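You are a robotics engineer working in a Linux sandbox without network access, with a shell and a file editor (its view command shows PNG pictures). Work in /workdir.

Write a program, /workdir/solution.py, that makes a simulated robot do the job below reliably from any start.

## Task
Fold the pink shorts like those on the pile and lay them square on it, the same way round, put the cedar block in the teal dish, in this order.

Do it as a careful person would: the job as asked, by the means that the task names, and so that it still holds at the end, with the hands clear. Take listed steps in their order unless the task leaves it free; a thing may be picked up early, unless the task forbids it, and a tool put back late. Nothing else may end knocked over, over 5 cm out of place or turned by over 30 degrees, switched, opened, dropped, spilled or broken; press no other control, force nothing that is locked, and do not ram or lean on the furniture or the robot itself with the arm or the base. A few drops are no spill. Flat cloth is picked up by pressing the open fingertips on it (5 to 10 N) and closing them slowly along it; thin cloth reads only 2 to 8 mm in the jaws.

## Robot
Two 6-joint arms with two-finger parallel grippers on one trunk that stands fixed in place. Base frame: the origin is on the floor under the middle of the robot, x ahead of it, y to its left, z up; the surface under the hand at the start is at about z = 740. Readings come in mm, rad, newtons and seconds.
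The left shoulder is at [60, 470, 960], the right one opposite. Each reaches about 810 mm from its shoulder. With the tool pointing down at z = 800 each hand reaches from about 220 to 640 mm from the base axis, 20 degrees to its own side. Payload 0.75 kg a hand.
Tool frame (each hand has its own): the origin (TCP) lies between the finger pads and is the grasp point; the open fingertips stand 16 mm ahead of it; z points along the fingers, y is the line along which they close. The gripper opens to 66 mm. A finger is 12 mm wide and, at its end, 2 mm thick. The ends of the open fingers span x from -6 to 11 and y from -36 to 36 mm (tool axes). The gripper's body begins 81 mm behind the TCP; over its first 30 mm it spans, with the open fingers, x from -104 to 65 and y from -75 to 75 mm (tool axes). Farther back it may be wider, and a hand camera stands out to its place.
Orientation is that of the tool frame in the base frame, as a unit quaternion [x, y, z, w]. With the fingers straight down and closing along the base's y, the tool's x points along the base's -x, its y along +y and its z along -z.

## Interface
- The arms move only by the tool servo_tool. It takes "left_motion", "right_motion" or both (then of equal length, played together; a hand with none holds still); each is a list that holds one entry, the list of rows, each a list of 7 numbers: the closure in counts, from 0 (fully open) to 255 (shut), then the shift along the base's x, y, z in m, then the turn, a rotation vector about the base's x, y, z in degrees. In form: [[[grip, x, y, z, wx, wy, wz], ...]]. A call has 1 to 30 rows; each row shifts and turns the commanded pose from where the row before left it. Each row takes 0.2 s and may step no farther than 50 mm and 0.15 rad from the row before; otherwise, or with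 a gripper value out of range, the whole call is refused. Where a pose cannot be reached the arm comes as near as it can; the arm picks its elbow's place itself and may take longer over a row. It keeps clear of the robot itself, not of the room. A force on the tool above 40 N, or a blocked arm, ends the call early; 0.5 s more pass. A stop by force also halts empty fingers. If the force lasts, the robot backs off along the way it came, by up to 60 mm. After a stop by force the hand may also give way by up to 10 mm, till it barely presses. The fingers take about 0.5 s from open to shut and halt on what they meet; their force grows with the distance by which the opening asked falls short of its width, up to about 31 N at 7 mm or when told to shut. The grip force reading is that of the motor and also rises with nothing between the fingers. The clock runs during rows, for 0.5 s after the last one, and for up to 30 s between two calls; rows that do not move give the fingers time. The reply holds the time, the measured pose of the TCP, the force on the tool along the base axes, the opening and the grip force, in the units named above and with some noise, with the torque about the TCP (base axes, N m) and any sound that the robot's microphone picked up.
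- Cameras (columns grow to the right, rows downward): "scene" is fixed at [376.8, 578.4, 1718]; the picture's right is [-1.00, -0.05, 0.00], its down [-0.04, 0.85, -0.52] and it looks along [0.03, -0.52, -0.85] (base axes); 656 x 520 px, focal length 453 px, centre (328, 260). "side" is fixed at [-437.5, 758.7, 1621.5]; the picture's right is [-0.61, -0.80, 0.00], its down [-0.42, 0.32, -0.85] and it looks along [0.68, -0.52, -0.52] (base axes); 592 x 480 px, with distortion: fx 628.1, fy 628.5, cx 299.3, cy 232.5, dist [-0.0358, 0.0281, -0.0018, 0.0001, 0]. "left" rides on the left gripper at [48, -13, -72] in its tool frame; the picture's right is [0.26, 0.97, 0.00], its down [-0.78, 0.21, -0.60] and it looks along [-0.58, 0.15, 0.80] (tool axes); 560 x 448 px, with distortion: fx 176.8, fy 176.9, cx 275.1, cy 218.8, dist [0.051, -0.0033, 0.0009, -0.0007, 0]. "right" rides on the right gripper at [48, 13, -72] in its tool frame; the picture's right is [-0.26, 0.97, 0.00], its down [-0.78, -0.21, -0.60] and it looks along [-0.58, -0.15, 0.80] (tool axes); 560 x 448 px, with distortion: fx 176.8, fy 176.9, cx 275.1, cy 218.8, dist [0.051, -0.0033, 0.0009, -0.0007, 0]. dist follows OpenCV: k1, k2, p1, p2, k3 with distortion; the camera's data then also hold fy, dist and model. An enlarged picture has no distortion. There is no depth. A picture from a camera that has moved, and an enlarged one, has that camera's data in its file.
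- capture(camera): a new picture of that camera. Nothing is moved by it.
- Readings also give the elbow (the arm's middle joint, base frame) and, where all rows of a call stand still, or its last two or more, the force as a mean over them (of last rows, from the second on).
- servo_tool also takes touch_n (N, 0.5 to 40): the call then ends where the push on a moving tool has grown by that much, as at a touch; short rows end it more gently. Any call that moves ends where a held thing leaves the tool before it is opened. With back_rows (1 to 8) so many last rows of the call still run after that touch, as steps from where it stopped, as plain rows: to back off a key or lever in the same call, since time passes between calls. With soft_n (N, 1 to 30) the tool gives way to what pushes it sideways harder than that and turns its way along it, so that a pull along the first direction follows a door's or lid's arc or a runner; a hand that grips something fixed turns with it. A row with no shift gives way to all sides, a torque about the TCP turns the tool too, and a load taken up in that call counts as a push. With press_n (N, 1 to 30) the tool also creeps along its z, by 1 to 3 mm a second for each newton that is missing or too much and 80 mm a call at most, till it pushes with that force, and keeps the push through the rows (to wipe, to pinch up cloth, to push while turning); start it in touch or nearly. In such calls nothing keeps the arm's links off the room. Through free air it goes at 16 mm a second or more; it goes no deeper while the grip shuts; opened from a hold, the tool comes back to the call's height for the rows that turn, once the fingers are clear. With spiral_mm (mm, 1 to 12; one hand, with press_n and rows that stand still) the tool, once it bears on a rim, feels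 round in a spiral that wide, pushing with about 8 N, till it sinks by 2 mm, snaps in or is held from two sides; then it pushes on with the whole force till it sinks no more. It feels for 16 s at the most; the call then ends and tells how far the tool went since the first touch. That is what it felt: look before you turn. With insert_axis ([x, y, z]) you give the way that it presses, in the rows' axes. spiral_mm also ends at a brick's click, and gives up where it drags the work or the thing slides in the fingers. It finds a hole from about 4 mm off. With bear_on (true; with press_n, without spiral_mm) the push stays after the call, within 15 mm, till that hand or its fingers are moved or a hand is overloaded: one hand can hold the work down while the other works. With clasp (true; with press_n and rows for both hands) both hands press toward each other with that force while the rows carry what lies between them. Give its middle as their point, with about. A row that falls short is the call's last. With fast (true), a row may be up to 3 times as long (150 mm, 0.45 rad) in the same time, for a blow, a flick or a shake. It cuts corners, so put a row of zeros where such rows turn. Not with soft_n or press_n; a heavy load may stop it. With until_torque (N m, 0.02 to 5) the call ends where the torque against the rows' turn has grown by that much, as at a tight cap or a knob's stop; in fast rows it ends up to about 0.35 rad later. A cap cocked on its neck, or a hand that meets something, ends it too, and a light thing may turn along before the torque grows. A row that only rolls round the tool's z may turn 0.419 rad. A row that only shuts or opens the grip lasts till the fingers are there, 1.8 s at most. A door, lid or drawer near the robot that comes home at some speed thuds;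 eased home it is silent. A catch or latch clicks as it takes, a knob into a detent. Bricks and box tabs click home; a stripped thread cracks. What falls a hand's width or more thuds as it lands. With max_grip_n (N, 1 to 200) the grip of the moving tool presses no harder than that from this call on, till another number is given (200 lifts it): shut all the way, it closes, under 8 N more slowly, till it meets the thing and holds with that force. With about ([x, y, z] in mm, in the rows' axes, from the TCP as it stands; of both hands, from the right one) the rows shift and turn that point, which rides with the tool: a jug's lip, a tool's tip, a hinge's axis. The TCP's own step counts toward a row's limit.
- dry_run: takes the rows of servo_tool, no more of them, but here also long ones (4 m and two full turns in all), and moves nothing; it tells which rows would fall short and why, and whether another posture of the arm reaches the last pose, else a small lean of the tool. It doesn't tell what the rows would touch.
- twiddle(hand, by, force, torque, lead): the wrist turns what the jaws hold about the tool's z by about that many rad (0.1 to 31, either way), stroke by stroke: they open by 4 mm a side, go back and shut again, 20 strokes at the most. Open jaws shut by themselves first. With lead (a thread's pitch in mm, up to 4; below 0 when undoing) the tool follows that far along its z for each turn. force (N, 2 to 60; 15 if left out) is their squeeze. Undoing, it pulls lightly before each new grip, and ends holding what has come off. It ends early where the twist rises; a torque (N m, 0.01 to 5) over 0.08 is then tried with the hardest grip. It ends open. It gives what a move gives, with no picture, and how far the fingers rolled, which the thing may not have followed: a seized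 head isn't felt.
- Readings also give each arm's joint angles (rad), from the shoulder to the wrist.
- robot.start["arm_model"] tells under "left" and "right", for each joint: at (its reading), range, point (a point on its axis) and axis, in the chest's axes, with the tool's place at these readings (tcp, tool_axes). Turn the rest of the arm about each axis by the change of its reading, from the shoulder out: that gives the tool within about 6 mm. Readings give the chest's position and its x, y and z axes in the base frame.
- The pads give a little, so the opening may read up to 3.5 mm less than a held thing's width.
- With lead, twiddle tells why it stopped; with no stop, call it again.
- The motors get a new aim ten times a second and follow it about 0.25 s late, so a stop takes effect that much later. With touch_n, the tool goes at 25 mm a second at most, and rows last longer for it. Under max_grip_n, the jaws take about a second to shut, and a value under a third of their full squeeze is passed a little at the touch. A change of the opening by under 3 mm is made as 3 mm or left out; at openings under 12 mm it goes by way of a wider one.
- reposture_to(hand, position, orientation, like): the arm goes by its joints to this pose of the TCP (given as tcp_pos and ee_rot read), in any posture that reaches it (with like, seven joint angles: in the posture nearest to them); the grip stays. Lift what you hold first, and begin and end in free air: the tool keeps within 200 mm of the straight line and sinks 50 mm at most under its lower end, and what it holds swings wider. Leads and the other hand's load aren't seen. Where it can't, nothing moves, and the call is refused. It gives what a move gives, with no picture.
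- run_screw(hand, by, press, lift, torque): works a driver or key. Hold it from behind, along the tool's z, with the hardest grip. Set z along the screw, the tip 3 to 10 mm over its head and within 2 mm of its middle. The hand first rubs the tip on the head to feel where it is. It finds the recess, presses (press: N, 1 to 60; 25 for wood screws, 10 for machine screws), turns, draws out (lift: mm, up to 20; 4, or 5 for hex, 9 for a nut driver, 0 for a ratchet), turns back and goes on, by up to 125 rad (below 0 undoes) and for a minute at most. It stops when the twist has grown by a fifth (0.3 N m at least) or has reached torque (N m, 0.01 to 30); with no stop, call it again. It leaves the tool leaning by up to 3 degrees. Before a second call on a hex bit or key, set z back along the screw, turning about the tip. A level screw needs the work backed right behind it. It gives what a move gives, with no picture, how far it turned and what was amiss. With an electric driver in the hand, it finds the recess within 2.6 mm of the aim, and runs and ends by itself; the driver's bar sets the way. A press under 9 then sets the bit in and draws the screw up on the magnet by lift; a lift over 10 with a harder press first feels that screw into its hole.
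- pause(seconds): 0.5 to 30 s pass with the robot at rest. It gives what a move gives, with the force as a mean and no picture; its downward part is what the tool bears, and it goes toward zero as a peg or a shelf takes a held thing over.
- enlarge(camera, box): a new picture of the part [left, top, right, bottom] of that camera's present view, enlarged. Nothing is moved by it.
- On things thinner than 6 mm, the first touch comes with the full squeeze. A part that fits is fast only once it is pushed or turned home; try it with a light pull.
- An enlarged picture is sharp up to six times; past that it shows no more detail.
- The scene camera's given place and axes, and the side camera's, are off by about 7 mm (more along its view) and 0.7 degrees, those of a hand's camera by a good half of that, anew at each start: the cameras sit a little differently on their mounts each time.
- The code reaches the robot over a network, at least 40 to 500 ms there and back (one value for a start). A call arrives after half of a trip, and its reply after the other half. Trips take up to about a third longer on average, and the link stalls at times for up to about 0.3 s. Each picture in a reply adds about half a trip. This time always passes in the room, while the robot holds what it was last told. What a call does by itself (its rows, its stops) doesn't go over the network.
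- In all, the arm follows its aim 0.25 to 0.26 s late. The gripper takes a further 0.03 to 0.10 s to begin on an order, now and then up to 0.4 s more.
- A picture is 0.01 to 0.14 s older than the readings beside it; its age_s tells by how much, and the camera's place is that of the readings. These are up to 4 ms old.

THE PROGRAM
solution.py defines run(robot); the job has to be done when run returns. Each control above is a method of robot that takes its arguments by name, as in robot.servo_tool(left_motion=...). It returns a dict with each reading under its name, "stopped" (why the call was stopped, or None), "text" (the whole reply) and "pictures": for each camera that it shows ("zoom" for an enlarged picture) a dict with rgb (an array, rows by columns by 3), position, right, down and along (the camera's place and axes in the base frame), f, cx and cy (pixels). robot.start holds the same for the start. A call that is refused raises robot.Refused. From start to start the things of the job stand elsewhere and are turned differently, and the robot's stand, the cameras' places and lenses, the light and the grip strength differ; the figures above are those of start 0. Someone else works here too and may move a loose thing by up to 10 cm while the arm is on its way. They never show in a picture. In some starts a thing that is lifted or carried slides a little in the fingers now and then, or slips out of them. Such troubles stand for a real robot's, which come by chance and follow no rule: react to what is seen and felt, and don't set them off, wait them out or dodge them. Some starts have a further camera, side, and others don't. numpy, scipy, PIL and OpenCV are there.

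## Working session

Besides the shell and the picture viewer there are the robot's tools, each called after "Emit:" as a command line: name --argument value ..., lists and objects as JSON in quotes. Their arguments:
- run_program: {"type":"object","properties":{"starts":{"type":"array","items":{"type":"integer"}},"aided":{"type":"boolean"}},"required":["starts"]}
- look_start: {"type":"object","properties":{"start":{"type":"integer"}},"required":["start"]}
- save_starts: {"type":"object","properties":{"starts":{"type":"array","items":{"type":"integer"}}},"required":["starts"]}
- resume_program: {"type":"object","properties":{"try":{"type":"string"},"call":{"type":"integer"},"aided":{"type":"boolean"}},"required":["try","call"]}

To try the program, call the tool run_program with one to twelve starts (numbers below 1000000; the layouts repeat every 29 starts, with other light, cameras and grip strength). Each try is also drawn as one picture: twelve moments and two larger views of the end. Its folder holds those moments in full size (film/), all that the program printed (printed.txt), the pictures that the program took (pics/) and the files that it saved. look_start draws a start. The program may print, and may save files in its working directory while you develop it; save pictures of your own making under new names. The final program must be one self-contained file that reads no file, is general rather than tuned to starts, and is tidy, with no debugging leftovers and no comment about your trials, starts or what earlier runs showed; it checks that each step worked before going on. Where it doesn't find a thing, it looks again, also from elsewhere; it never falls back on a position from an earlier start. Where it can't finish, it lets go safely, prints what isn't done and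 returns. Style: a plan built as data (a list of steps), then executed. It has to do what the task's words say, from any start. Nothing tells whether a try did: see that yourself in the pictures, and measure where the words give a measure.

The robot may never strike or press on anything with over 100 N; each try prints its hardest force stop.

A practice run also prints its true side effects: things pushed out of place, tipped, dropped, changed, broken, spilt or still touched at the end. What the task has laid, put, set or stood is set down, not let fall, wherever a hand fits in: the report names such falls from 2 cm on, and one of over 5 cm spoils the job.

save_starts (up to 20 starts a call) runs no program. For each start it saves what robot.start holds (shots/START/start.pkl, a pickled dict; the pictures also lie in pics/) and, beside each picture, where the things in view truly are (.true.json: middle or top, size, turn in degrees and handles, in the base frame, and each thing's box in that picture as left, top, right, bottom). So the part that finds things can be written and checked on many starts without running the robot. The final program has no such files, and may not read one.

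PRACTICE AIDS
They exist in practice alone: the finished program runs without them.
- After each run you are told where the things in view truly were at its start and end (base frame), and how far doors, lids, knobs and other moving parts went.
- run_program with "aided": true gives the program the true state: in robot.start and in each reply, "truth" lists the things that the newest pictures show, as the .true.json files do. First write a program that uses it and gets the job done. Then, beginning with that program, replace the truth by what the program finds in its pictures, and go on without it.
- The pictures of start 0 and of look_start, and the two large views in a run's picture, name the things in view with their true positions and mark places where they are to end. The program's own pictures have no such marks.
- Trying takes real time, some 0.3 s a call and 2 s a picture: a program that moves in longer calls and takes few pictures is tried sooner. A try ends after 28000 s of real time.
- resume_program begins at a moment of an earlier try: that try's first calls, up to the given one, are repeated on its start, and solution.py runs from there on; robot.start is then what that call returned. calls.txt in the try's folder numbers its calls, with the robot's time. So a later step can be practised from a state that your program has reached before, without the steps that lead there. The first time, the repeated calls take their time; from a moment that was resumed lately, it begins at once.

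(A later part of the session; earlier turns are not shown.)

```bash
cd /workdir/dev; cat p2.py
```

```text
@dataclass
class Shape:
    """An outline in a thing's own frame: its corners (u, v, height) run clockwise, its sides reach down to foot.

    Each bend is a function that gives the shift of the points for one unit of a further parameter.
    """
    colour: str
    corners: np.ndarray
    foot: float
    yaws: range
    bends: tuple = ()
    usual: tuple = ()

    def __post_init__(self):
        self.corners = np.array(self.corners, float)
        self.top = TABLE + self.corners[:, 2].max()
        points, normals = [], []
        for a, b in zip(self.corners, np.roll(self.corners, -1, axis=0)):
            count = max(1, int(np.linalg.norm(b - a) / 5))
            points += [a + (b - a) * (i + 0.5) / count for i in range(count)]
            normals += [np.cross(UP, b - a) / np.hypot(*(b - a)[:2])] * count
        self.points, self.normals = np.array(points), np.array(normals)

    def place(self, pose, points):
        """Own points (u, v, height) in the base frame; pose is x, y, yaw and the amounts of the bends."""
        points = np.array(points, float)
        u, v = own = points.T[:2]
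        for amount, bend in zip(pose[3:], self.bends):
            du, dv = bend(*own)
            u, v = u + amount * du, v + amount * dv
        return Frame(*pose[:3]).at(u, v) + np.multiply.outer(points.T[2], UP)

    def edges(self, pose, eye):
        """The points and normals of the silhouette as seen from eye."""
        points, normals = self.place(pose, self.points), turn(pose[2]).apply(self.normals)
        facing = np.clip(((eye - points) * normals).sum(1) / 20, 0, 1)
        points[:, 2] += facing * (TABLE + self.foot - points[:, 2])
        return points, normals


def evidence(pictures, points, colour):
    """For each point: 1 where all cameras that see it show this colour, -1 where none does, 0 where it is hidden."""
    labels = np.array([picture.labels_at(picture.pixels(points)) for picture in pictures])
    views = (labels != LABEL["robot"]).sum(0)
    return ((2 * (labels == LABEL[colour]).sum(0) - views) / np.maximum(views, 1)).astype(np.float32)


def pink_extent(pictures, frame, us, vs, z):
    """The last of the vs up to which the strip over us is pink."""
    points = frame.at(*np.meshgrid(us, vs), z)
    return vs[np.cumsum(evidence(pictures, points, "pink").mean(1)).argmax()]


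def find_slit(picture, frame):
    """How far to the left of the frame's origin a thin line runs through the cloth along u, or None."""
    us, vs = np.arange(-40.0, 41.0, 2.0), np.arange(-42.0, 43.0)
    best = (0.02, None)
    for slant in np.arange(-0.12, 0.13, 0.03):
        u, v = np.meshgrid(us, vs)
        pixels = picture.pixels(frame.at(u, v + slant * u, TABLE + 4)).astype(np.float32)
        tones = cv2.remap(picture.tones, pixels[..., 0], pixels[..., 1], cv2.INTER_LINEAR)
        left, middle, right = tones[16:], tones[8:-8], tones[:-16]
        apart = np.linalg.norm(middle - (left + right) / 2, axis=-1) - np.linalg.norm(left - right, axis=-1) / 2
        score = np.median(apart, axis=1)
        if score.max() > best[0]:
            best = (score.max(), vs[8 + score.argmax()])
    note("slit", best[0] * 100, best[1] if best[1] is not None else 999)
    return best[1]


def rough_pose(shape, pictures, near=None):
    """The best match of the filled outline with the table seen from above, and its share of a full match."""
    size = np.linalg.norm(shape.corners[:, :2], axis=1).max()
    cell = 5.0 if size > 100 else 2.5
    x, y = np.mgrid[50:900:cell, -850:700:cell]
    seen = evidence(pictures, np.stack([x, y, np.full_like(x, shape.top)], -1), shape.colour)
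    allowed = np.hypot(x - near[0], y - near[1]) < near[2] if near else x > 0
    half = int(size / cell) + 6
    bent = list(shape.usual) or [0.0] * len(shape.bends)
    best = (-2.0, None)
    for yaw in shape.yaws:
        corners = shape.place([0, 0, yaw, *bent], shape.corners)[:, 1::-1] / cell + half
        inside = cv2.fillPoly(np.zeros((2 * half + 1,) * 2, np.float32), [corners.round().astype(np.int32)], 1)
        kernel = 2 * inside - cv2.dilate(inside, np.ones((9, 9)))
        match = cv2.filter2D(seen, -1, kernel / np.abs(kernel).sum(), borderType=cv2.BORDER_CONSTANT)
        index = np.unravel_index(np.where(allowed, match, -1).argmax(), match.shape)
        if match[index] > best[0]:
            best = (match[index], [x[index], y[index], yaw, *bent])
    return np.array(best[1]), best[0]


def edge_hits(picture, shape, pose, window):
    """For each point of the outline, the nearest pixel on its normal, within window mm, where the colour ends."""
    points, normals = shape.edges(pose, picture.place)
    origin = picture.pixels(points)
    along = picture.pixels(points + np.cross(normals, UP)) - origin
    out = along[:, ::-1] * [1, -1]
    out /= np.linalg.norm(out, axis=1, keepdims=True) + 1e-9
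    outward = ((picture.pixels(points + normals) - origin) * out).sum(1)
    out *= np.sign(outward)[:, None]
    steps = np.arange(-70, 70, 0.5)
    labels = picture.labels_at(origin[:, None] + steps[:, None] * out[:, None])
    own, hidden = labels == LABEL[shape.colour], labels == LABEL["robot"]
    ends = own[:, :-12] & own[:, 4:-8] & ~own[:, 5:-7] & ~own[:, 12:] & ~hidden[:, 12:]
    offsets = steps[4:-8] + 0.25
    away = np.where(ends, np.abs(offsets), np.inf)
    found = away.min(1) < np.maximum(window * np.abs(outward), 2.0)
    return found, (origin + offsets[away.argmin(1)][:, None] * out)[found], out[found], np.abs(outward)[found]


def fit_outline(shape, pose, pictures, doubts, windows):
    """Fit the pose and each camera's error to the edges. Returns the pose and the share of the outline that was met."""
    size, expected = len(pose), [picture.error.copy() for picture in pictures]
    spread = np.concatenate([np.repeat(doubt, 3) for doubt in doubts])
    state = np.concatenate([pose, np.zeros(len(spread))])
    loose = np.array([200.0, 200.0, 45.0] + [20.0] * len(shape.bends))
    for window in windows:
        hits = [edge_hits(picture, shape, state[:size], window) for picture in pictures]

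        def misses(guess):
            parts = [(guess[:size] - pose) / loose, guess[size:] / spread]
            for i, (picture, (found, pixels, out, scale)) in enumerate(zip(pictures, hits)):
                points = shape.edges(guess[:size], picture.place)[0][found]
                error = expected[i] + guess[size + 6 * i:size + 6 * i + 6]
                miss = ((picture.pixels(points, error) - pixels) * out).sum(1) / np.hypot(1.0, scale * window / 5)
                parts.append(0.4 * np.sign(miss) * np.sqrt(np.log1p(miss * miss)))
            return np.concatenate(parts)

        state = least_squares(misses, state, x_scale=np.concatenate([np.ones(size), spread]), max_nfev=12).x
        for i, picture in enumerate(pictures):
            picture.error = expected[i] + state[size + 6 * i:size + 6 * i + 6]
    return state[:size], np.any([hit[0] for hit in hits], axis=0).mean()


def raised(corners, height):
    return np.column_stack([corners, np.broadcast_to(height, len(corners))])


def rectangle(length, width, height):
    return raised(np.array([(-1, -1), (-1, 1), (1, 1), (1, -1)]) * [length / 2, width / 2], height)


# The shorts' frame has its origin in the middle of the waistband; the legs lie toward -u.
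LENGTH = 480.0
LEFT_HALF = np.array([(0, 36), (0, 317), (172, 301), (192, 286), (220, 285), (262, 277), (325, 258), (398, 224),
                      (441, 199), (480, 197)], float) - [LENGTH, 0]
RIGHT_HALF = LEFT_HALF[::-1] * [1, -1]
CROTCH = np.array([(160, -20), (176, -16), (187, -9), (192, 0), (187, 9), (176, 16), (160, 20)], float) - [LENGTH, 0]
FLAT = raised(np.vstack([LEFT_HALF, RIGHT_HALF, CROTCH]), 5)

SHORTS = Shape("pink", FLAT, 3, range(-30, 31, 3))
JOINED = Shape("pink", raised(np.vstack([LEFT_HALF, RIGHT_HALF]), 5), 3, range(-30, 31, 3), usual=(42, 0, 0, 0), bends=(
    lambda u, v: (-np.abs(v) / LENGTH, np.sign(v) * u / LENGTH),       # the halves swing in about the waistband
    lambda u, v: (0 * u, np.sign(v) * np.minimum(u / 192 + 1.5, 0)),   # the legs shear inward
    lambda u, v: (0 * u, (u / LENGTH) ** 2),                           # the whole is bowed sideways
    lambda u, v: (v / 317, 0 * u)))                                    # one half lies ahead of the other
HALVED = Shape("pink", raised(np.vstack([RIGHT_HALF[:-1], [(-LENGTH, -30), (0, 0)]]), 16), 3, range(-30, 31, 3),
               usual=(-7, -11, -26, -2), bends=(
    lambda u, v: (0 * u, (v > -35) * (1 + u / LENGTH)),                # the fold's edge at the waistband
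    lambda u, v: (0 * u, (v > -35) * -u / LENGTH),                     # and at the hem
    lambda u, v: ((u / LENGTH + 0.5) * (1 + v / 250), 0 * u),          # the length along the fold
    lambda u, v: ((u / LENGTH + 0.5) * -v / 250, 0 * u)))              # and along the side seam
PILE_SIZE, PILE_TOP = np.array([278.0, 317.0]), TABLE + 32
PILE = Shape("blue", [(-135, -120, 28), (-135, 152, 32), (134, 152, 32), (134, -36, 32), (95, -39, 30), (63, -58, 26),
                      (63, -135, 20), (50, -138, 20), (50, -151, 18), (-67, -137, 20)], 17, range(-30, 31, 3))
BLOCK = Shape("cedar", rectangle(55, 36, 22), 0, range(-90, 90, 6))
DISH = Shape("teal", rectangle(108, 108, 22), 12, range(-45, 45, 6))


# ---------------------------------------------------------------- arms

LEFT, RIGHT = HANDS = ("left", "right")
SHOULDER = {LEFT: np.array([60.0, 470.0, 960.0]), RIGHT: np.array([60.0, -470.0, 960.0])}
UPPER_ARM, FOREARM, WRIST_TO_TIP, TCP_TO_TIP, OPEN = 305.8, 300.0, 215.7, 16.0, 66.0


def attitude(yaw=0.0, lean=0.0):
    """Fingers down and closing across the heading yaw, their tips leaning toward it."""
    return turn(yaw) * turn(-lean, [0.0, 1.0, 0.0]) * Rot.from_quat([0, 1, 0, 0])


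def room(hand, tip, tools, least_bend=0.15):
    """How far, in mm or their like, the arm stays from its limits for each tool attitude (as matrices).

    A wrist that is bent less than least_bend (rad) may flip over.
    """
    def dot(a, b):
        return (a * b).sum(-1)

    along = tools[..., 2]
    wrist = tip - WRIST_TO_TIP * along - SHOULDER[hand]
    span, swing = np.linalg.norm(wrist, axis=-1), np.arctan2(wrist[..., 1], wrist[..., 0])
    spread = np.clip((UPPER_ARM ** 2 + span ** 2 - FOREARM ** 2) / (2 * UPPER_ARM * span), -1, 1)
    drop = np.arccos(wrist[..., 2] / span) - np.arccos(spread)
    elbow = UPPER_ARM * np.stack([np.sin(drop) * np.cos(swing), np.sin(drop) * np.sin(swing), np.cos(drop)], -1)
    forearm = (wrist - elbow) / np.linalg.norm(wrist - elbow, axis=-1, keepdims=True)
    side = np.stack([-np.sin(swing), np.cos(swing), 0 * swing], -1)
    bend = np.arccos(np.clip(dot(forearm, along), -1, 1))
    twist = np.arctan2(dot(along, side), dot(along, np.cross(side, forearm)))
    hinge = np.cross(forearm, along)
    roll = np.arctan2(dot(np.cross(hinge, tools[..., 1]), along), dot(hinge, tools[..., 1]))
    return np.min([585 - span, (1.4 - drop) * 300, (2.1 - bend) * 200, (bend - least_bend) * 200,
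                   (1.9 - np.abs(twist)) * 100, (2.9 - np.abs(roll)) * 100], axis=0)


def within_reach(hand, tip, tool, cheap, dear, ratio=3.0, limits=(60, 45), least_bend=0.15):
    """The attitude tool, turned as little as it takes to reach tip: rather about the axis cheap than about dear."""
    a, b = np.mgrid[-limits[0]:limits[0] + 1:2.0, -limits[1]:limits[1] + 1:1.5].reshape(2, -1)
    tools = Rot.from_rotvec(np.outer(b, dear), degrees=True) * Rot.from_rotvec(np.outer(a, cheap), degrees=True) * tool
    lack = np.maximum(0, 8 - room(hand, tip, tools.as_matrix(), least_bend))
    return tools[np.argmin(np.hypot(a, ratio * b) + 10 * lack)]


def reachable(hand, tip, tool):
    return tip, within_reach(hand, tip, tool, np.array([1.0, 0, 0]), np.array([0, 1.0, 0]), ratio=1.0)


class Arms:
    """Moves the fingertips. A waypoint maps hands to (tip, attitude) or (tip, attitude, opening)."""

    def __init__(self, robot):
        self.robot, self.reading = robot, robot.start
        self.skew = {hand: Rot.identity() for hand in HANDS}    # true attitude = skew * read attitude
        self.offset = {hand: np.zeros(3) for hand in HANDS}     # true tip = read tip + offset
        self.opening = {hand: OPEN for hand in HANDS}
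        self.sent = {hand: self.read(hand) for hand in HANDS}

    def read(self, hand):
        tool = Rot.from_quat(self.reading[hand + "_ee_rot"])
        return self.reading[hand + "_tcp_pos"] + tool.apply(TCP_TO_TIP * UP), tool

    def tip(self, hand):
        return self.read(hand)[0] + self.offset[hand]

    def aim(self, hand):
        return self.sent[hand][0] + self.offset[hand], self.skew[hand] * self.sent[hand][1]

    def width(self, hand):
        return self.reading[hand + "_grip_width"]

    def shifted(self, hands, shift):
        return {hand: (self.aim(hand)[0] + shift, self.aim(hand)[1]) for hand in hands}

    def lifted(self, hands, shift):
        return {hand: reachable(hand, *point) for hand, point in self.shifted(hands, shift).items()}

    def holding(self, hands, least=1.0):
        return all(self.width(hand) > least for hand in hands)

    def states(self, way, step):
        """The commanded tip, attitude and opening of each hand, row by row."""
        now = {hand: (*self.sent[hand], self.opening[hand]) for hand in HANDS if any(hand in point for point in way)}
        for point in way:
            goal = {**now, **{hand: (*point[hand], now[hand][2])[:3] for hand in point}}
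            turns = {hand: (goal[hand][1] * now[hand][1].inv()).as_rotvec() for hand in now}
            count = int(np.ceil(max(1, *(np.linalg.norm(goal[hand][0] - now[hand][0]) / step for hand in now),
                                    *(np.linalg.norm(turns[hand]) / 0.14 for hand in now))))
            for share in np.arange(1, count + 1) / count:
                yield {hand: (tip + share * (goal[hand][0] - tip), Rot.from_rotvec(share * turns[hand]) * tool,
                              opening + share * (goal[hand][2] - opening)) for hand, (tip, tool, opening) in now.items()}
            now = goal

    def rows(self, states):
        """The arguments of servo_tool that lead through these states."""
        rows = {hand: [] for hand in states[0]}
        for state in states:
            for hand, (tip, tool, opening) in state.items():
                last_tip, last_tool = self.sent[hand]
                shift = tip - last_tip - tool.apply(TCP_TO_TIP * UP) + last_tool.apply(TCP_TO_TIP * UP)
                rows[hand].append([float(np.clip(255 * (1 - opening / OPEN), 0, 255)), *(shift / 1000).tolist(),
                                   *(tool * last_tool.inv()).as_rotvec(degrees=True).tolist()])
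                self.sent[hand] = (tip, tool)
        return {hand + "_motion": [rows[hand]] for hand in rows}

    def move(self, *way, step=46.0, **options):
        """Go through the waypoints. Returns whether the hands got to the last one."""
        way = [{hand: (tip - self.offset[hand], self.skew[hand].inv() * tool, *opening)
                for hand, (tip, tool, *opening) in point.items()} for point in way]
        missed = 0.0
        while way and missed < 20:
            states = list(self.states(way, step))
            self.reading = self.robot.servo_tool(**self.rows(states[:30]), **options)
            short = re.findall(r"(left|right) hand out of reach.*?row (\d+).*?short by ([\d.]+) mm and ([\d.]+)", self.reading["text"])
            done = int(short[0][1]) if short else min(30, len(states))
            for hand, (tip, tool, opening) in states[done - 1].items():
                self.sent[hand], self.opening[hand] = (tip, tool), opening
            if self.reading["stopped"]:
                self.sent.update({hand: self.read(hand) for hand in states[0]})
                return False
            for hand, _, gap, angle in short:       # the command stays where the arm could get to
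                (tip, tool), (read_tip, read_tool) = self.sent[hand], self.read(hand)
                share = min(1.0, float(gap) / (np.linalg.norm(read_tip - tip) + 1e-6))
                self.sent[hand] = (tip + share * (read_tip - tip), read_tool if float(angle) else tool)
                missed += float(gap) + 100 * float(angle)
            way = states[done:]
        return missed < 20

    def travel(self, point):
        """Go to a waypoint in free air; a wound-up arm that can't is first brought back into its starting posture."""
        start = self.robot.start
        if self.move(point):
            return True
        for hand in point:
            if np.linalg.norm(self.tip(hand) - point[hand][0]) > 35:
                self.reading = self.robot.reposture_to(hand=hand, position=start[hand + "_tcp_pos"],
                                                       orientation=start[hand + "_ee_rot"], like=start[hand + "_joint angles"])
                self.sent[hand] = self.read(hand)
        return self.move(point)

    def grip(self, hands, opening, **options):
        return self.move({hand: (*self.aim(hand), opening) for hand in hands}, **options)

    def settle(self, point):
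        """Take out most of what the soft joints trail sideways behind this waypoint; returns it so corrected."""
        return {hand: (tip + 0.8 * (tip - self.tip(hand)) * [1, 1, 0], *rest) for hand, (tip, *rest) in point.items()}

    def press(self, spots, depth):
        """Come down on the spots (waypoints for the fingertips) till the soft joints have given way by depth."""
        def above(point, height):
            return {hand: (tip + (height + heel(tool)) * UP, tool, *rest) for hand, (tip, tool, *rest) in point.items()}

        def heel(tool):
            return max(tool.apply([-11.0, 0.0, 0.0])[2], tool.apply([6.0, 0.0, 0.0])[2])

        if not self.move(above(spots, 50), above(spots, 12)):
            return False
        depths = {hand: depth + np.clip(self.tip(hand)[2] - self.aim(hand)[0][2] - 4, 0, 6) for hand in spots}
        spots = self.settle(spots)
        self.move(above(spots, 3), above(spots, -depth / 2), above(spots, -depth))
        for _ in range(3):
            lacks = {hand: depths[hand] + self.aim(hand)[0][2] - self.tip(hand)[2] for hand in spots}
            if max(lacks.values()) < 1.5:
                break
            self.move({hand: self.shifted([hand], -min(lack + 1, 7) * UP)[hand] for hand, lack in lacks.items() if lack > 0})
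        return all(self.tip(hand)[2] < spots[hand][0][2] + 22 for hand in spots)

    def pinch(self, spots, depth, first=OPEN):
        """Gather flat cloth between the fingers; a part stroke to the opening first deepens the catch."""
        if not self.press(spots, depth):
            return False
        note("snap", "pressed")
        if first < OPEN:
            down, up = self.shifted(spots, 0), self.shifted(spots, 40 * UP)
            self.grip(spots, first)
            self.move(up, step=25)
            self.move({hand: (*up[hand], OPEN) for hand in spots})
            self.move(down, step=15)
        self.grip(spots, 0.0, max_grip_n=28)
        note("snap", "shut")
        return True


class Eyes:
    """Finds things. The first survey learns each camera's error; each later one tells where the fingertips truly are."""

    def __init__(self, robot, arms):
        self.robot, self.arms = robot, arms
        self.fixed = [camera for camera in ("scene", "side") if camera in robot.start["pictures"]]
        self.errors, self.pictures = {}, []

    def look(self, hands):
        return [Picture(camera, self.robot.capture(camera=camera)["pictures"][camera], self.errors.get(camera, np.zeros(6)),
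                        self.arms.read(camera)[0] if camera in HANDS else None) for camera in (*hands, *self.fixed)]

    def calibrate(self, shape):
        pictures = self.look(HANDS)
        doubts = [(3.0, 5.0) if picture.camera in HANDS else (0.5, 5.0) for picture in pictures]
        pose, share = fit_outline(shape, rough_pose(shape, pictures)[0], pictures, doubts, (45, 30, 18, 10, 7))
        if share < 0.7:
            return None
        for picture in pictures:
            self.errors[picture.camera] = picture.error
        self.correct_hands(pictures)
        return pose

    def correct_hands(self, pictures):
        for picture in pictures:
            if picture.camera in HANDS:
                self.arms.skew[picture.camera] = Rot.from_rotvec(picture.error[:3], degrees=True)
                self.arms.offset[picture.camera] = picture.error[3:] * [1, 1, 0]

    def find(self, shape, pictures, near=None, least=0.5):
        """The pose of the shape in these pictures, or None."""
        pose, match = rough_pose(shape, pictures, near)
        doubts = [(1.0, 4.0) if picture.camera in HANDS else (0.1, 1.0) for picture in pictures]
        windows = (40, 25, 14, 8) if shape.colour == "pink" else (20, 12, 7)
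        pose, share = fit_outline(shape, pose, pictures, doubts, windows)
        note("find", shape, pose, match, share, pictures)
        return pose if match > 0.2 and share >= least else None

    def sight(self, shape, hands, near=None, least=0.5):
        """Find the shape, and learn from it where these hands truly are in their present posture."""
        self.pictures = self.look(hands)
        pose = self.find(shape, self.pictures, near, least)
        if pose is not None:
            self.correct_hands(self.pictures)
        return pose


def note(*args):
    pass
```

```bash
cd /workdir/dev; sed -n 1,320p p3.py
```

```text
# ---------------------------------------------------------------- the job

class Failed(Exception):
    """A step that cannot be made good."""


CLOTH = TABLE + 2
NEAR_PINCH, FAR_PINCH = 62 - LENGTH, -48.0      # where the middle line is taken, in the shorts' frame
CROSS = 26 - PILE_SIZE[0]                       # where the cross line is taken
PART_STROKE, RIDGE = 36.0, 44.0                 # the first stroke there, and the length of cloth that the pinch gathers
HANG = 17 - CROSS - RIDGE                       # how far the shorts hang down from the cross line
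LET_GO = 46 - PILE_SIZE[0] / 2                  # where on the pile the hands end, as the fold reaches past them
STANDOFF = np.array([12.0, 28.0])               # how far short of that they first stop
# The hands' way onto the pile: how far ahead of its end, how high, and how far pitched.
LAYING = [(201, HANG + 55, 45), (226, HANG + 20, 45), (221, HANG - 20, 45), (113, HANG / 2, 36), (20, 34, 15), (0, 22, 10)]
# Where the laid shorts are measured: the side of the pile, the stretch along it, the height of the cloth's
# silhouette as seen from within and from without, and the weight of that measure.
EDGES = [(90, (-10, 70), (20, 3), 1.0), (90, (-135, -30), (20, 3), 1.0), (-90, (-70, 90), (14, 2), 1.4),
         (0, (60, 150), (18, 12), 1.0), (0, (-40, 50), (22, 14), 1.0)]
OUTWARD = np.arange(-60, 80)                    # how far beyond a side of the pile is looked
TRUNK = 173.0                                   # the front of the robot
LONGEST_PUSH, PILE_GYRATION = 190.0, 150.0
RELAY = (410.0, 0.0)                            # where the block passes from the right hand to the left one
HOME = {LEFT: (np.array([340.0, 420.0, 1020.0]), attitude(), OPEN),
        RIGHT: (np.array([340.0, -420.0, 1020.0]), attitude(), OPEN)}
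OUT_OF_VIEW = {LEFT: (np.array([215.0, 600.0, 910.0]), attitude(), OPEN),
               RIGHT: (np.array([215.0, -680.0, 910.0]), attitude(), OPEN)}


def inward(tip, yaw):
    """The upright attitude, leaning away from the robot's trunk as far as it takes to clear it."""
    return attitude(yaw, -np.clip((300 - tip[0]) / 3.5, 0, 18))


class Job:
    """Each step returns whether it has worked."""

    def __init__(self, robot):
        self.arms = Arms(robot)
        self.eyes = Eyes(robot, self.arms)
        self.viewpoint = np.array([330.0, 210.0, 1060.0])
        self.shorts = self.work_place = self.line = self.spots = self.span = self.drawn_in = None
        self.fold_edge = self.holds = self.target = self.short = self.offset = None
        self.least_hold, self.tolerances, self.misses = 4.2, [9.0, 12.0, np.inf], 0
        self.pile = self.pile_home = self.dish = self.held_at = None
        self.pile_shape = PILE

    def overlook(self):
        self.arms.move({LEFT: (self.viewpoint, attitude(), OPEN), RIGHT: (self.viewpoint * [1, -1, 1], attitude(), OPEN)})

    def change_viewpoint(self):
        self.viewpoint = self.viewpoint + [25, 0, -20]

    def survey(self):
        self.overlook()
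        self.shorts = self.eyes.calibrate(SHORTS)
        if self.shorts is None:
            return False
        self.dish = self.look_for(DISH, LEFT, here=True)
        self.work_place = Frame(0.75 * Frame(*self.shorts[:3]).at(NEAR_PINCH, 0)[0] + 49, 44, 6)
        return True

    # ---- folding the shorts in half

    def slide(self, frames, u, aparts):
        """Bear on both halves of the flat shorts, u along them, and lead the hands from frame to frame."""
        arms = self.arms
        way = [{hand: (frame.at(u, v, CLOTH), inward(frame.at(u, abs(v)), frame.yaw))
                for hand, v in ((LEFT, left), (RIGHT, -right))} for frame, (left, right) in zip(frames, aparts)]
        arms.move({hand: (tip + 110 * UP, tool, OPEN) for hand, (tip, tool) in way[0].items()})
        slid = arms.press(way[0], depth=9)
        if slid:
            extra = {hand: arms.aim(hand)[0] - way[0][hand][0] for hand in HANDS}
            slid = arms.move({hand: (tip + extra[hand], tool) for hand, (tip, tool) in way[1].items()}, step=14)
        arms.move(arms.shifted(HANDS, [10, 0, 50]))
        return slid

    def see_flat(self):
        self.overlook()
        self.shorts = self.eyes.sight(SHORTS, HANDS, least=0.35)
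        if self.shorts is None:
            raise Failed("the flat shorts are not to be seen")
        shorts = Frame(*self.shorts[:3])
        return Frame(*shorts.at(NEAR_PINCH, 0)[:2], shorts.yaw)

    def centre_shorts(self):
        """Slide the shorts to where both hands reach their middle line."""
        shorts, goal = Frame(*self.shorts[:3]), self.work_place
        self.slide([Frame(*shorts.at(NEAR_PINCH, 0)[:2], shorts.yaw), goal], 180, [(180, 180), (184, 184)])
        now = self.see_flat()
        return abs(now.x - goal.x) < 35 and abs(now.y - goal.y) < 32 and abs(now.yaw - goal.yaw) < 8

    def join_legs(self):
        """Slide the legs inward till their inner edges meet."""
        shorts = Frame(*self.shorts[:3])
        near = Frame(*shorts.at(NEAR_PINCH, 0)[:2], shorts.yaw)
        gaps = np.array([side * pink_extent(self.eyes.pictures, near, np.arange(-10, 11, 5), side * np.arange(130, -20, -1.5), TABLE + 4)
                         for side in (1, -1)])
        note("n:", f"gaps {gaps};")
        return self.slide([near, near], 26, [gaps + 128, (110, 110)])

    @staticmethod
    def middle_spots(near, far):
        """The hands on the middle line; the right one is canted a little, so that its fingers bear alike on both legs."""
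        line = Frame(near[0], near[1], heading(far - near))
        near_tool = turn(1.0, line.u) * inward(near, line.yaw)
        far_tool = within_reach(LEFT, far - 12 * UP, attitude(line.yaw), line.v, UP, ratio=1.7, limits=(46, 18))
        return {RIGHT: (near, within_reach(RIGHT, near, near_tool, line.v, line.u, limits=(8, 3))), LEFT: (far, far_tool)}

    def take_middle(self):
        """Pinch the middle line at both ends, and raise the near end to see that both legs come with it."""
        arms, shorts = self.arms, Frame(*self.shorts[:3])
        spots = self.middle_spots(shorts.at(NEAR_PINCH, 0, CLOTH), shorts.at(FAR_PINCH, 0, CLOTH))
        arms.move({LEFT: (spots[LEFT][0] + [-70, 60, 150], spots[LEFT][1]),
                   RIGHT: (spots[RIGHT][0] + [15, -25, 130], spots[RIGHT][1])})
        pose = self.eyes.sight(JOINED, HANDS)
        if pose is None:
            raise Failed("the shorts are not to be seen with their legs together")
        seam = JOINED.place(pose, [(u, 0, 2) for u in np.arange(FAR_PINCH, -150, -3)])
        far = seam[np.argmax(np.linalg.norm((seam - SHOULDER[LEFT])[:, :2], axis=1) < 702)]
        near = JOINED.place(pose, (NEAR_PINCH, 0, 2))
        line = Frame(near[0], near[1], heading(far - near))
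        near = line.at(max(0, 228 - near[0]), find_slit(self.eyes.pictures[1], line) or 0.0, CLOTH)
        self.line = line = Frame(near[0], near[1], line.yaw)
        self.spots = self.middle_spots(near - 3 * line.v, far - 3 * line.v)
        if not arms.pinch(self.spots, depth=12):
            raise Failed("the middle line of the shorts is out of reach")
        self.span = np.linalg.norm(arms.tip(LEFT) - arms.tip(RIGHT)) + 2
        arms.move(self.carry(at_height(near + [20, 0, 0], 895), at_height(far, 785)), step=25)
        picture = self.eyes.look([RIGHT])[0]
        picture.error = self.eyes.pictures[1].error
        self.drawn_in = np.array([side * (line.local(JOINED.place(pose, (NEAR_PINCH, side * 311, 0)))[1] - pink_extent(
            [picture], line, np.arange(-35, 6, 5), side * np.arange(90, 370, 2), TABLE + 6)) for side in (1, -1)])
        note("n:", f"retreat {self.drawn_in.round().astype(int)};")
        note("snap", "test")
        return self.drawn_in.min() >= np.clip(0.42 * self.drawn_in.max(), 26, 42) and arms.holding(HANDS)

    def spread_legs(self):
        """Lay down what was pinched, stroke each leg that came up smooth from its inner edge, and slide the legs apart."""
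        arms, line = self.arms, self.line
        drawn_in = np.clip(self.drawn_in, 0, 110)
        aside = (drawn_in[1] - drawn_in[0]) / 2
        (near, near_tool), (far, far_tool) = self.spots[RIGHT], self.spots[LEFT]
        arms.move({LEFT: (far - 8 * UP, far_tool)}, step=25)
        arms.grip([LEFT], OPEN)
        arms.move(arms.lifted([LEFT], 100 * UP), {LEFT: HOME[LEFT]})
        near = near + aside * line.v
        arms.move({RIGHT: (near, within_reach(RIGHT, near, near_tool, line.u, line.v))}, step=25)
        arms.grip([RIGHT], OPEN)
        arms.move(arms.lifted([RIGHT], 110 * UP))
        for side, slack in zip((1, -1), drawn_in):
            if slack > 30:
                self.slide([line, line], 15, [(outer, 18 - side * aside)[::side] for outer in (225 - slack, 245)])
        self.slide([line, self.work_place], 26, [(125, 125), 170 + np.maximum([-aside, aside], 0)])
        note("snap", "spread")
        self.see_flat()

    def carry(self, near, far, left_roll=0.0, right_roll=0.0, left_pitch=0.0):
        """The waypoint that holds the middle line taut from near toward far."""
        near, far = np.array(near, float), np.array(far, float)
        far = near + self.span * (far - near) / np.linalg.norm(far - near)
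        now = Frame(0, 0, heading(far - near))
        turns = {LEFT: turn(-left_roll, now.u) * turn(left_pitch, now.v), RIGHT: turn(-right_roll, now.u)}
        return {hand: (tip, within_reach(hand, tip, turns[hand] * turn(now.yaw - self.line.yaw) * self.spots[hand][1], now.u, now.v))
                for hand, tip in ((LEFT, far), (RIGHT, near))}

    def halve(self):
        """Lift till the halves hang together, lay them down sideways and stroke the pinched ridge flat."""
        arms, carry = self.arms, self.carry
        near, far = (self.spots[hand][0] for hand in (RIGHT, LEFT))
        start = np.array([(255, -200, 1003), (565, -85, 940)], float)
        left = min(205, self.dish[1] - 125)
        end = np.array([(255, min(178, left - 20), TABLE + 14), (620, left, TABLE + 14)], float)
        arms.move(carry(at_height(near + [20, 0, 0], 920), at_height(far, 880)),
                  carry(at_height(near + [25, 0, 0], 1045), at_height(far, 975), 22),
                  carry(*(start + [0, 0, 35]), 45, 20), step=35)
        note("snap", "hang")
        if not arms.holding(HANDS):
            raise Failed("the shorts slipped from the fingers")
        arms.move(*(carry(*(start + share * (end - start)), *turns) for share, *turns in
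                    ((0, 45, 20, 0), (0.3, 38, 20, 11), (0.6, 28, 15, 20), (0.85, 22, 0, 22), (1, 20, 0, 22))), step=44)
        arms.grip(HANDS, 22.0)
        arms.move(carry(*(end + [[0, 45, 2], [0, 32, 6]]), 20, 0, 22), step=20)
        arms.move(arms.lifted(HANDS, [0, -15, 110]))
        return True

    def see_halved(self):
        """Find the halved shorts: with the fixed cameras, as their raised edges mislead the near ones of the hands."""
        self.arms.travel(HOME)
        self.arms.travel(OUT_OF_VIEW)
        self.shorts = self.eyes.sight(HALVED, [], least=0.4)
        self.arms.travel(HOME)
        if self.shorts is None:
            self.overlook()
            self.shorts = self.eyes.sight(HALVED, HANDS)
        return self.shorts is not None

    # ---- sliding the pile

    def see_pile(self, near):
        """Look down on the pile; once the shorts lie on it, they show where it is."""
        for aside in ([-10, 0], [50, 60], [20, -80]):
            self.arms.move({RIGHT: (np.array([*np.add([near.x, near.y], aside), 1080.0]), attitude(), OPEN)})
            pose = self.eyes.sight(self.pile_shape, [RIGHT], least=0.4)
            if pose is not None:
                self.pile = Frame(*pose)
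                return
        raise Failed("the pile is not to be seen")

    def push(self, end, contact, outward):
        """Push the pile to the frame end with the shut fingers, low on the place contact of the side that faces outward."""
        arms, pile = self.arms, self.pile
        normal = turn(outward).apply([1.0, 0.0, 0.0])[:2]

        def point(share, clear, height):
            frame = Frame(*(np.array([pile.x, pile.y, pile.yaw]) * (1 - share) + np.array([end.x, end.y, end.yaw]) * share))
            tip = frame.at(*(contact + clear * normal), height)
            tool = attitude(frame.yaw + abs(outward), 12 if outward < 0 else -12)
            tool = turn(np.clip((300 - tip[0]) / 3.5, 0, 18), frame.v) * tool
            return {RIGHT: (tip, within_reach(RIGHT, tip, tool, frame.v, frame.u), 0.0)}

        level = TABLE + 6
        height = level + (6 if outward > 0 else -3)
        going = arms.move(point(0, 46, height + 150), point(0, 42, height + 20), point(0, 28, height), step=40)
        for share, clear in ((0, 18), (1 / 3, -5), (2 / 3, -5), (1, -5)):
            z = arms.tip(RIGHT)[2]
            going = going and z < height + 17
            height = np.clip(height + 0.6 * (level - z), z - 10, level + 15)
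            going = going and arms.move(point(share, clear, height), step=20)
        away = turn(end.yaw + outward).apply([1.0, 0.0, 0.0])
        arms.move(arms.lifted([RIGHT], 25 * away + 10 * UP), arms.lifted([RIGHT], 40 * away + 150 * UP))
        self.see_pile(end)

    def push_aside(self, goal):
        """One push toward goal, on the place of the pile's side that also turns it as needed."""
        pile = self.pile
        way = np.array([goal.x - pile.x, goal.y - pile.y, goal.yaw - pile.yaw])
        way /= np.ceil(abs(way[1]) / LONGEST_PUSH)
        middle = Frame(0, 0, pile.yaw + way[2] / 2)
        ahead, across = middle.local(way)
        ahead, side = np.clip(ahead, *np.array([-0.45, 0.45]) * abs(across)), -np.sign(across)
        end = Frame(*Frame(pile.x, pile.y, middle.yaw).at(ahead, across)[:2], pile.yaw + way[2])
        u = (PILE_GYRATION ** 2 * np.radians(way[2]) + side * 155 * ahead) / across
        u = np.clip(u, max(-85, 250 - pile.at(0, side * 155)[0]), 90 if side > 0 else 40)
        v = 170.0 if side > 0 else -10 + np.interp(u, PILE.corners[[0, -1, -2], 0], PILE.corners[[0, -1, -2], 1])
        note("n:", f"shove {np.round([pile.x, pile.y, pile.yaw], 1)} way {way.round(1)} u {u:.0f};")
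        self.push(end, np.array([u, v]), 90 * side)

    def move_pile(self, goal, least_x=0.0):
        """Push till the pile is at goal and all of it beyond least_x; only a zigzag takes it away from the robot."""
        for _ in range(7):
            pile, shape = self.pile, self.pile_shape
            beside, beyond = abs(goal.y - pile.y), max(0, pile.x - goal.x)
            if np.hypot(beside, 1.3 * beyond) < 22:
                if shape.place([pile.x, pile.y, pile.yaw], shape.corners)[:, 0].min() > least_x:
                    return True
                self.push_aside(Frame(pile.x + 15, pile.y + 55, goal.yaw))
            elif beside > min(beyond, 22):
                self.push_aside(goal)
            else:
                note("n:", f"back {beyond:.0f};")
                self.push(Frame(*pile.at(-beyond, 0)[:2], pile.yaw), np.array([163.0, 12.0]), 0)
        return False

    def fetch_pile(self):
        """Slide the pile to where both hands reach over it."""
        self.see_pile(Frame(360, -460, 0))
        home = self.pile_home = self.pile
        x = min(392, home.x + 0.25 * abs(home.y + 200))
        goal = Frame(x, 0, np.interp(x, [358, 392], [4, 10]))
        clear = goal.local(HALVED.place(self.shorts, HALVED.points))[:, 1].min() - 14 - PILE_SIZE[1] / 2
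        goal.y = np.clip(clear / goal.v[1], -250, -200)
        note("goal", [goal.x, goal.y, goal.yaw])
        return self.move_pile(goal)

    def return_pile(self):
        """Slide the pile back, leaving a gap between it and the robot's trunk."""
        home = self.pile_home
        self.move_pile(Frame(np.clip(TRUNK + 162, home.x, home.x + 26), home.y, home.yaw), TRUNK + 7)
        return np.hypot(self.pile.x - home.x, self.pile.y - home.y) < 45 and abs(self.pile.yaw - home.yaw) < 25

    # ---- folding the shorts across, onto the pile

    @staticmethod
    def across(frame, tips, pitch=0.0):
        """The waypoint with both hands on a line across the frame, closing along its u."""
        tilt = turn(-pitch, frame.v)
        return {hand: (tip, within_reach(hand, tip, tilt * tool, frame.v, tilt.apply(frame.u), ratio=1.5, least_bend=0.27)) for hand, tool, tip in
                zip(HANDS, (attitude(frame.yaw - 90, 36), attitude(frame.yaw + 90)), tips)}

    def measure_pile(self):
        """See the pile with the hands in the posture in which they will lay the shorts on it."""
        pile = self.pile
        self.arms.move(self.across(pile, [pile.at(0, 190, 930), pile.at(0, -60, 930)]))
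        pose = self.eyes.sight(PILE, HANDS, near=(pile.x, pile.y, 130))
        if pose is not None:
            self.pile = Frame(*pose)
        return pose is not None

    def see_cross_line(self):
        """Find the line on which the halved shorts are to fold, and the two places on it that the hands will hold."""
        if not self.see_halved():
            return False
        shorts = Frame(*self.shorts[:3])
        self.fold_edge = shorts.local(HALVED.place(self.shorts, [(0, 0, 0), (CROSS, -17, 0)]))[:, 1]
        slant = np.clip(self.fold_edge.max() / 20 - 2.6, -4, -1)     # swings the hem out to the pile's width
        self.line = Frame(*shorts.at(CROSS, 0)[:2], shorts.yaw + slant)
        self.holds = np.array([self.fold_edge[1] - 54, -240.0])
        return True

    def on_cross_line(self, z, pitch=0.0):
        return self.across(self.line, self.line.at(np.zeros(2), self.holds, z), pitch)

    def take_across(self):
        """Pinch the cross line with each hand that is still empty, and raise it to feel that both layers are held."""
        arms, line, spots = self.arms, self.line, self.on_cross_line(CLOTH)
        tip = spots[RIGHT][0]
        spots[RIGHT] = (tip, within_reach(RIGHT, tip, attitude(line.yaw + 90), line.u, line.v, ratio=9))
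        empty = [arms.opening[hand] > 0 for hand in HANDS]
        if not arms.pinch({hand: spots[hand] for hand in compress(HANDS, empty)}, depth=10, first=PART_STROKE):
```

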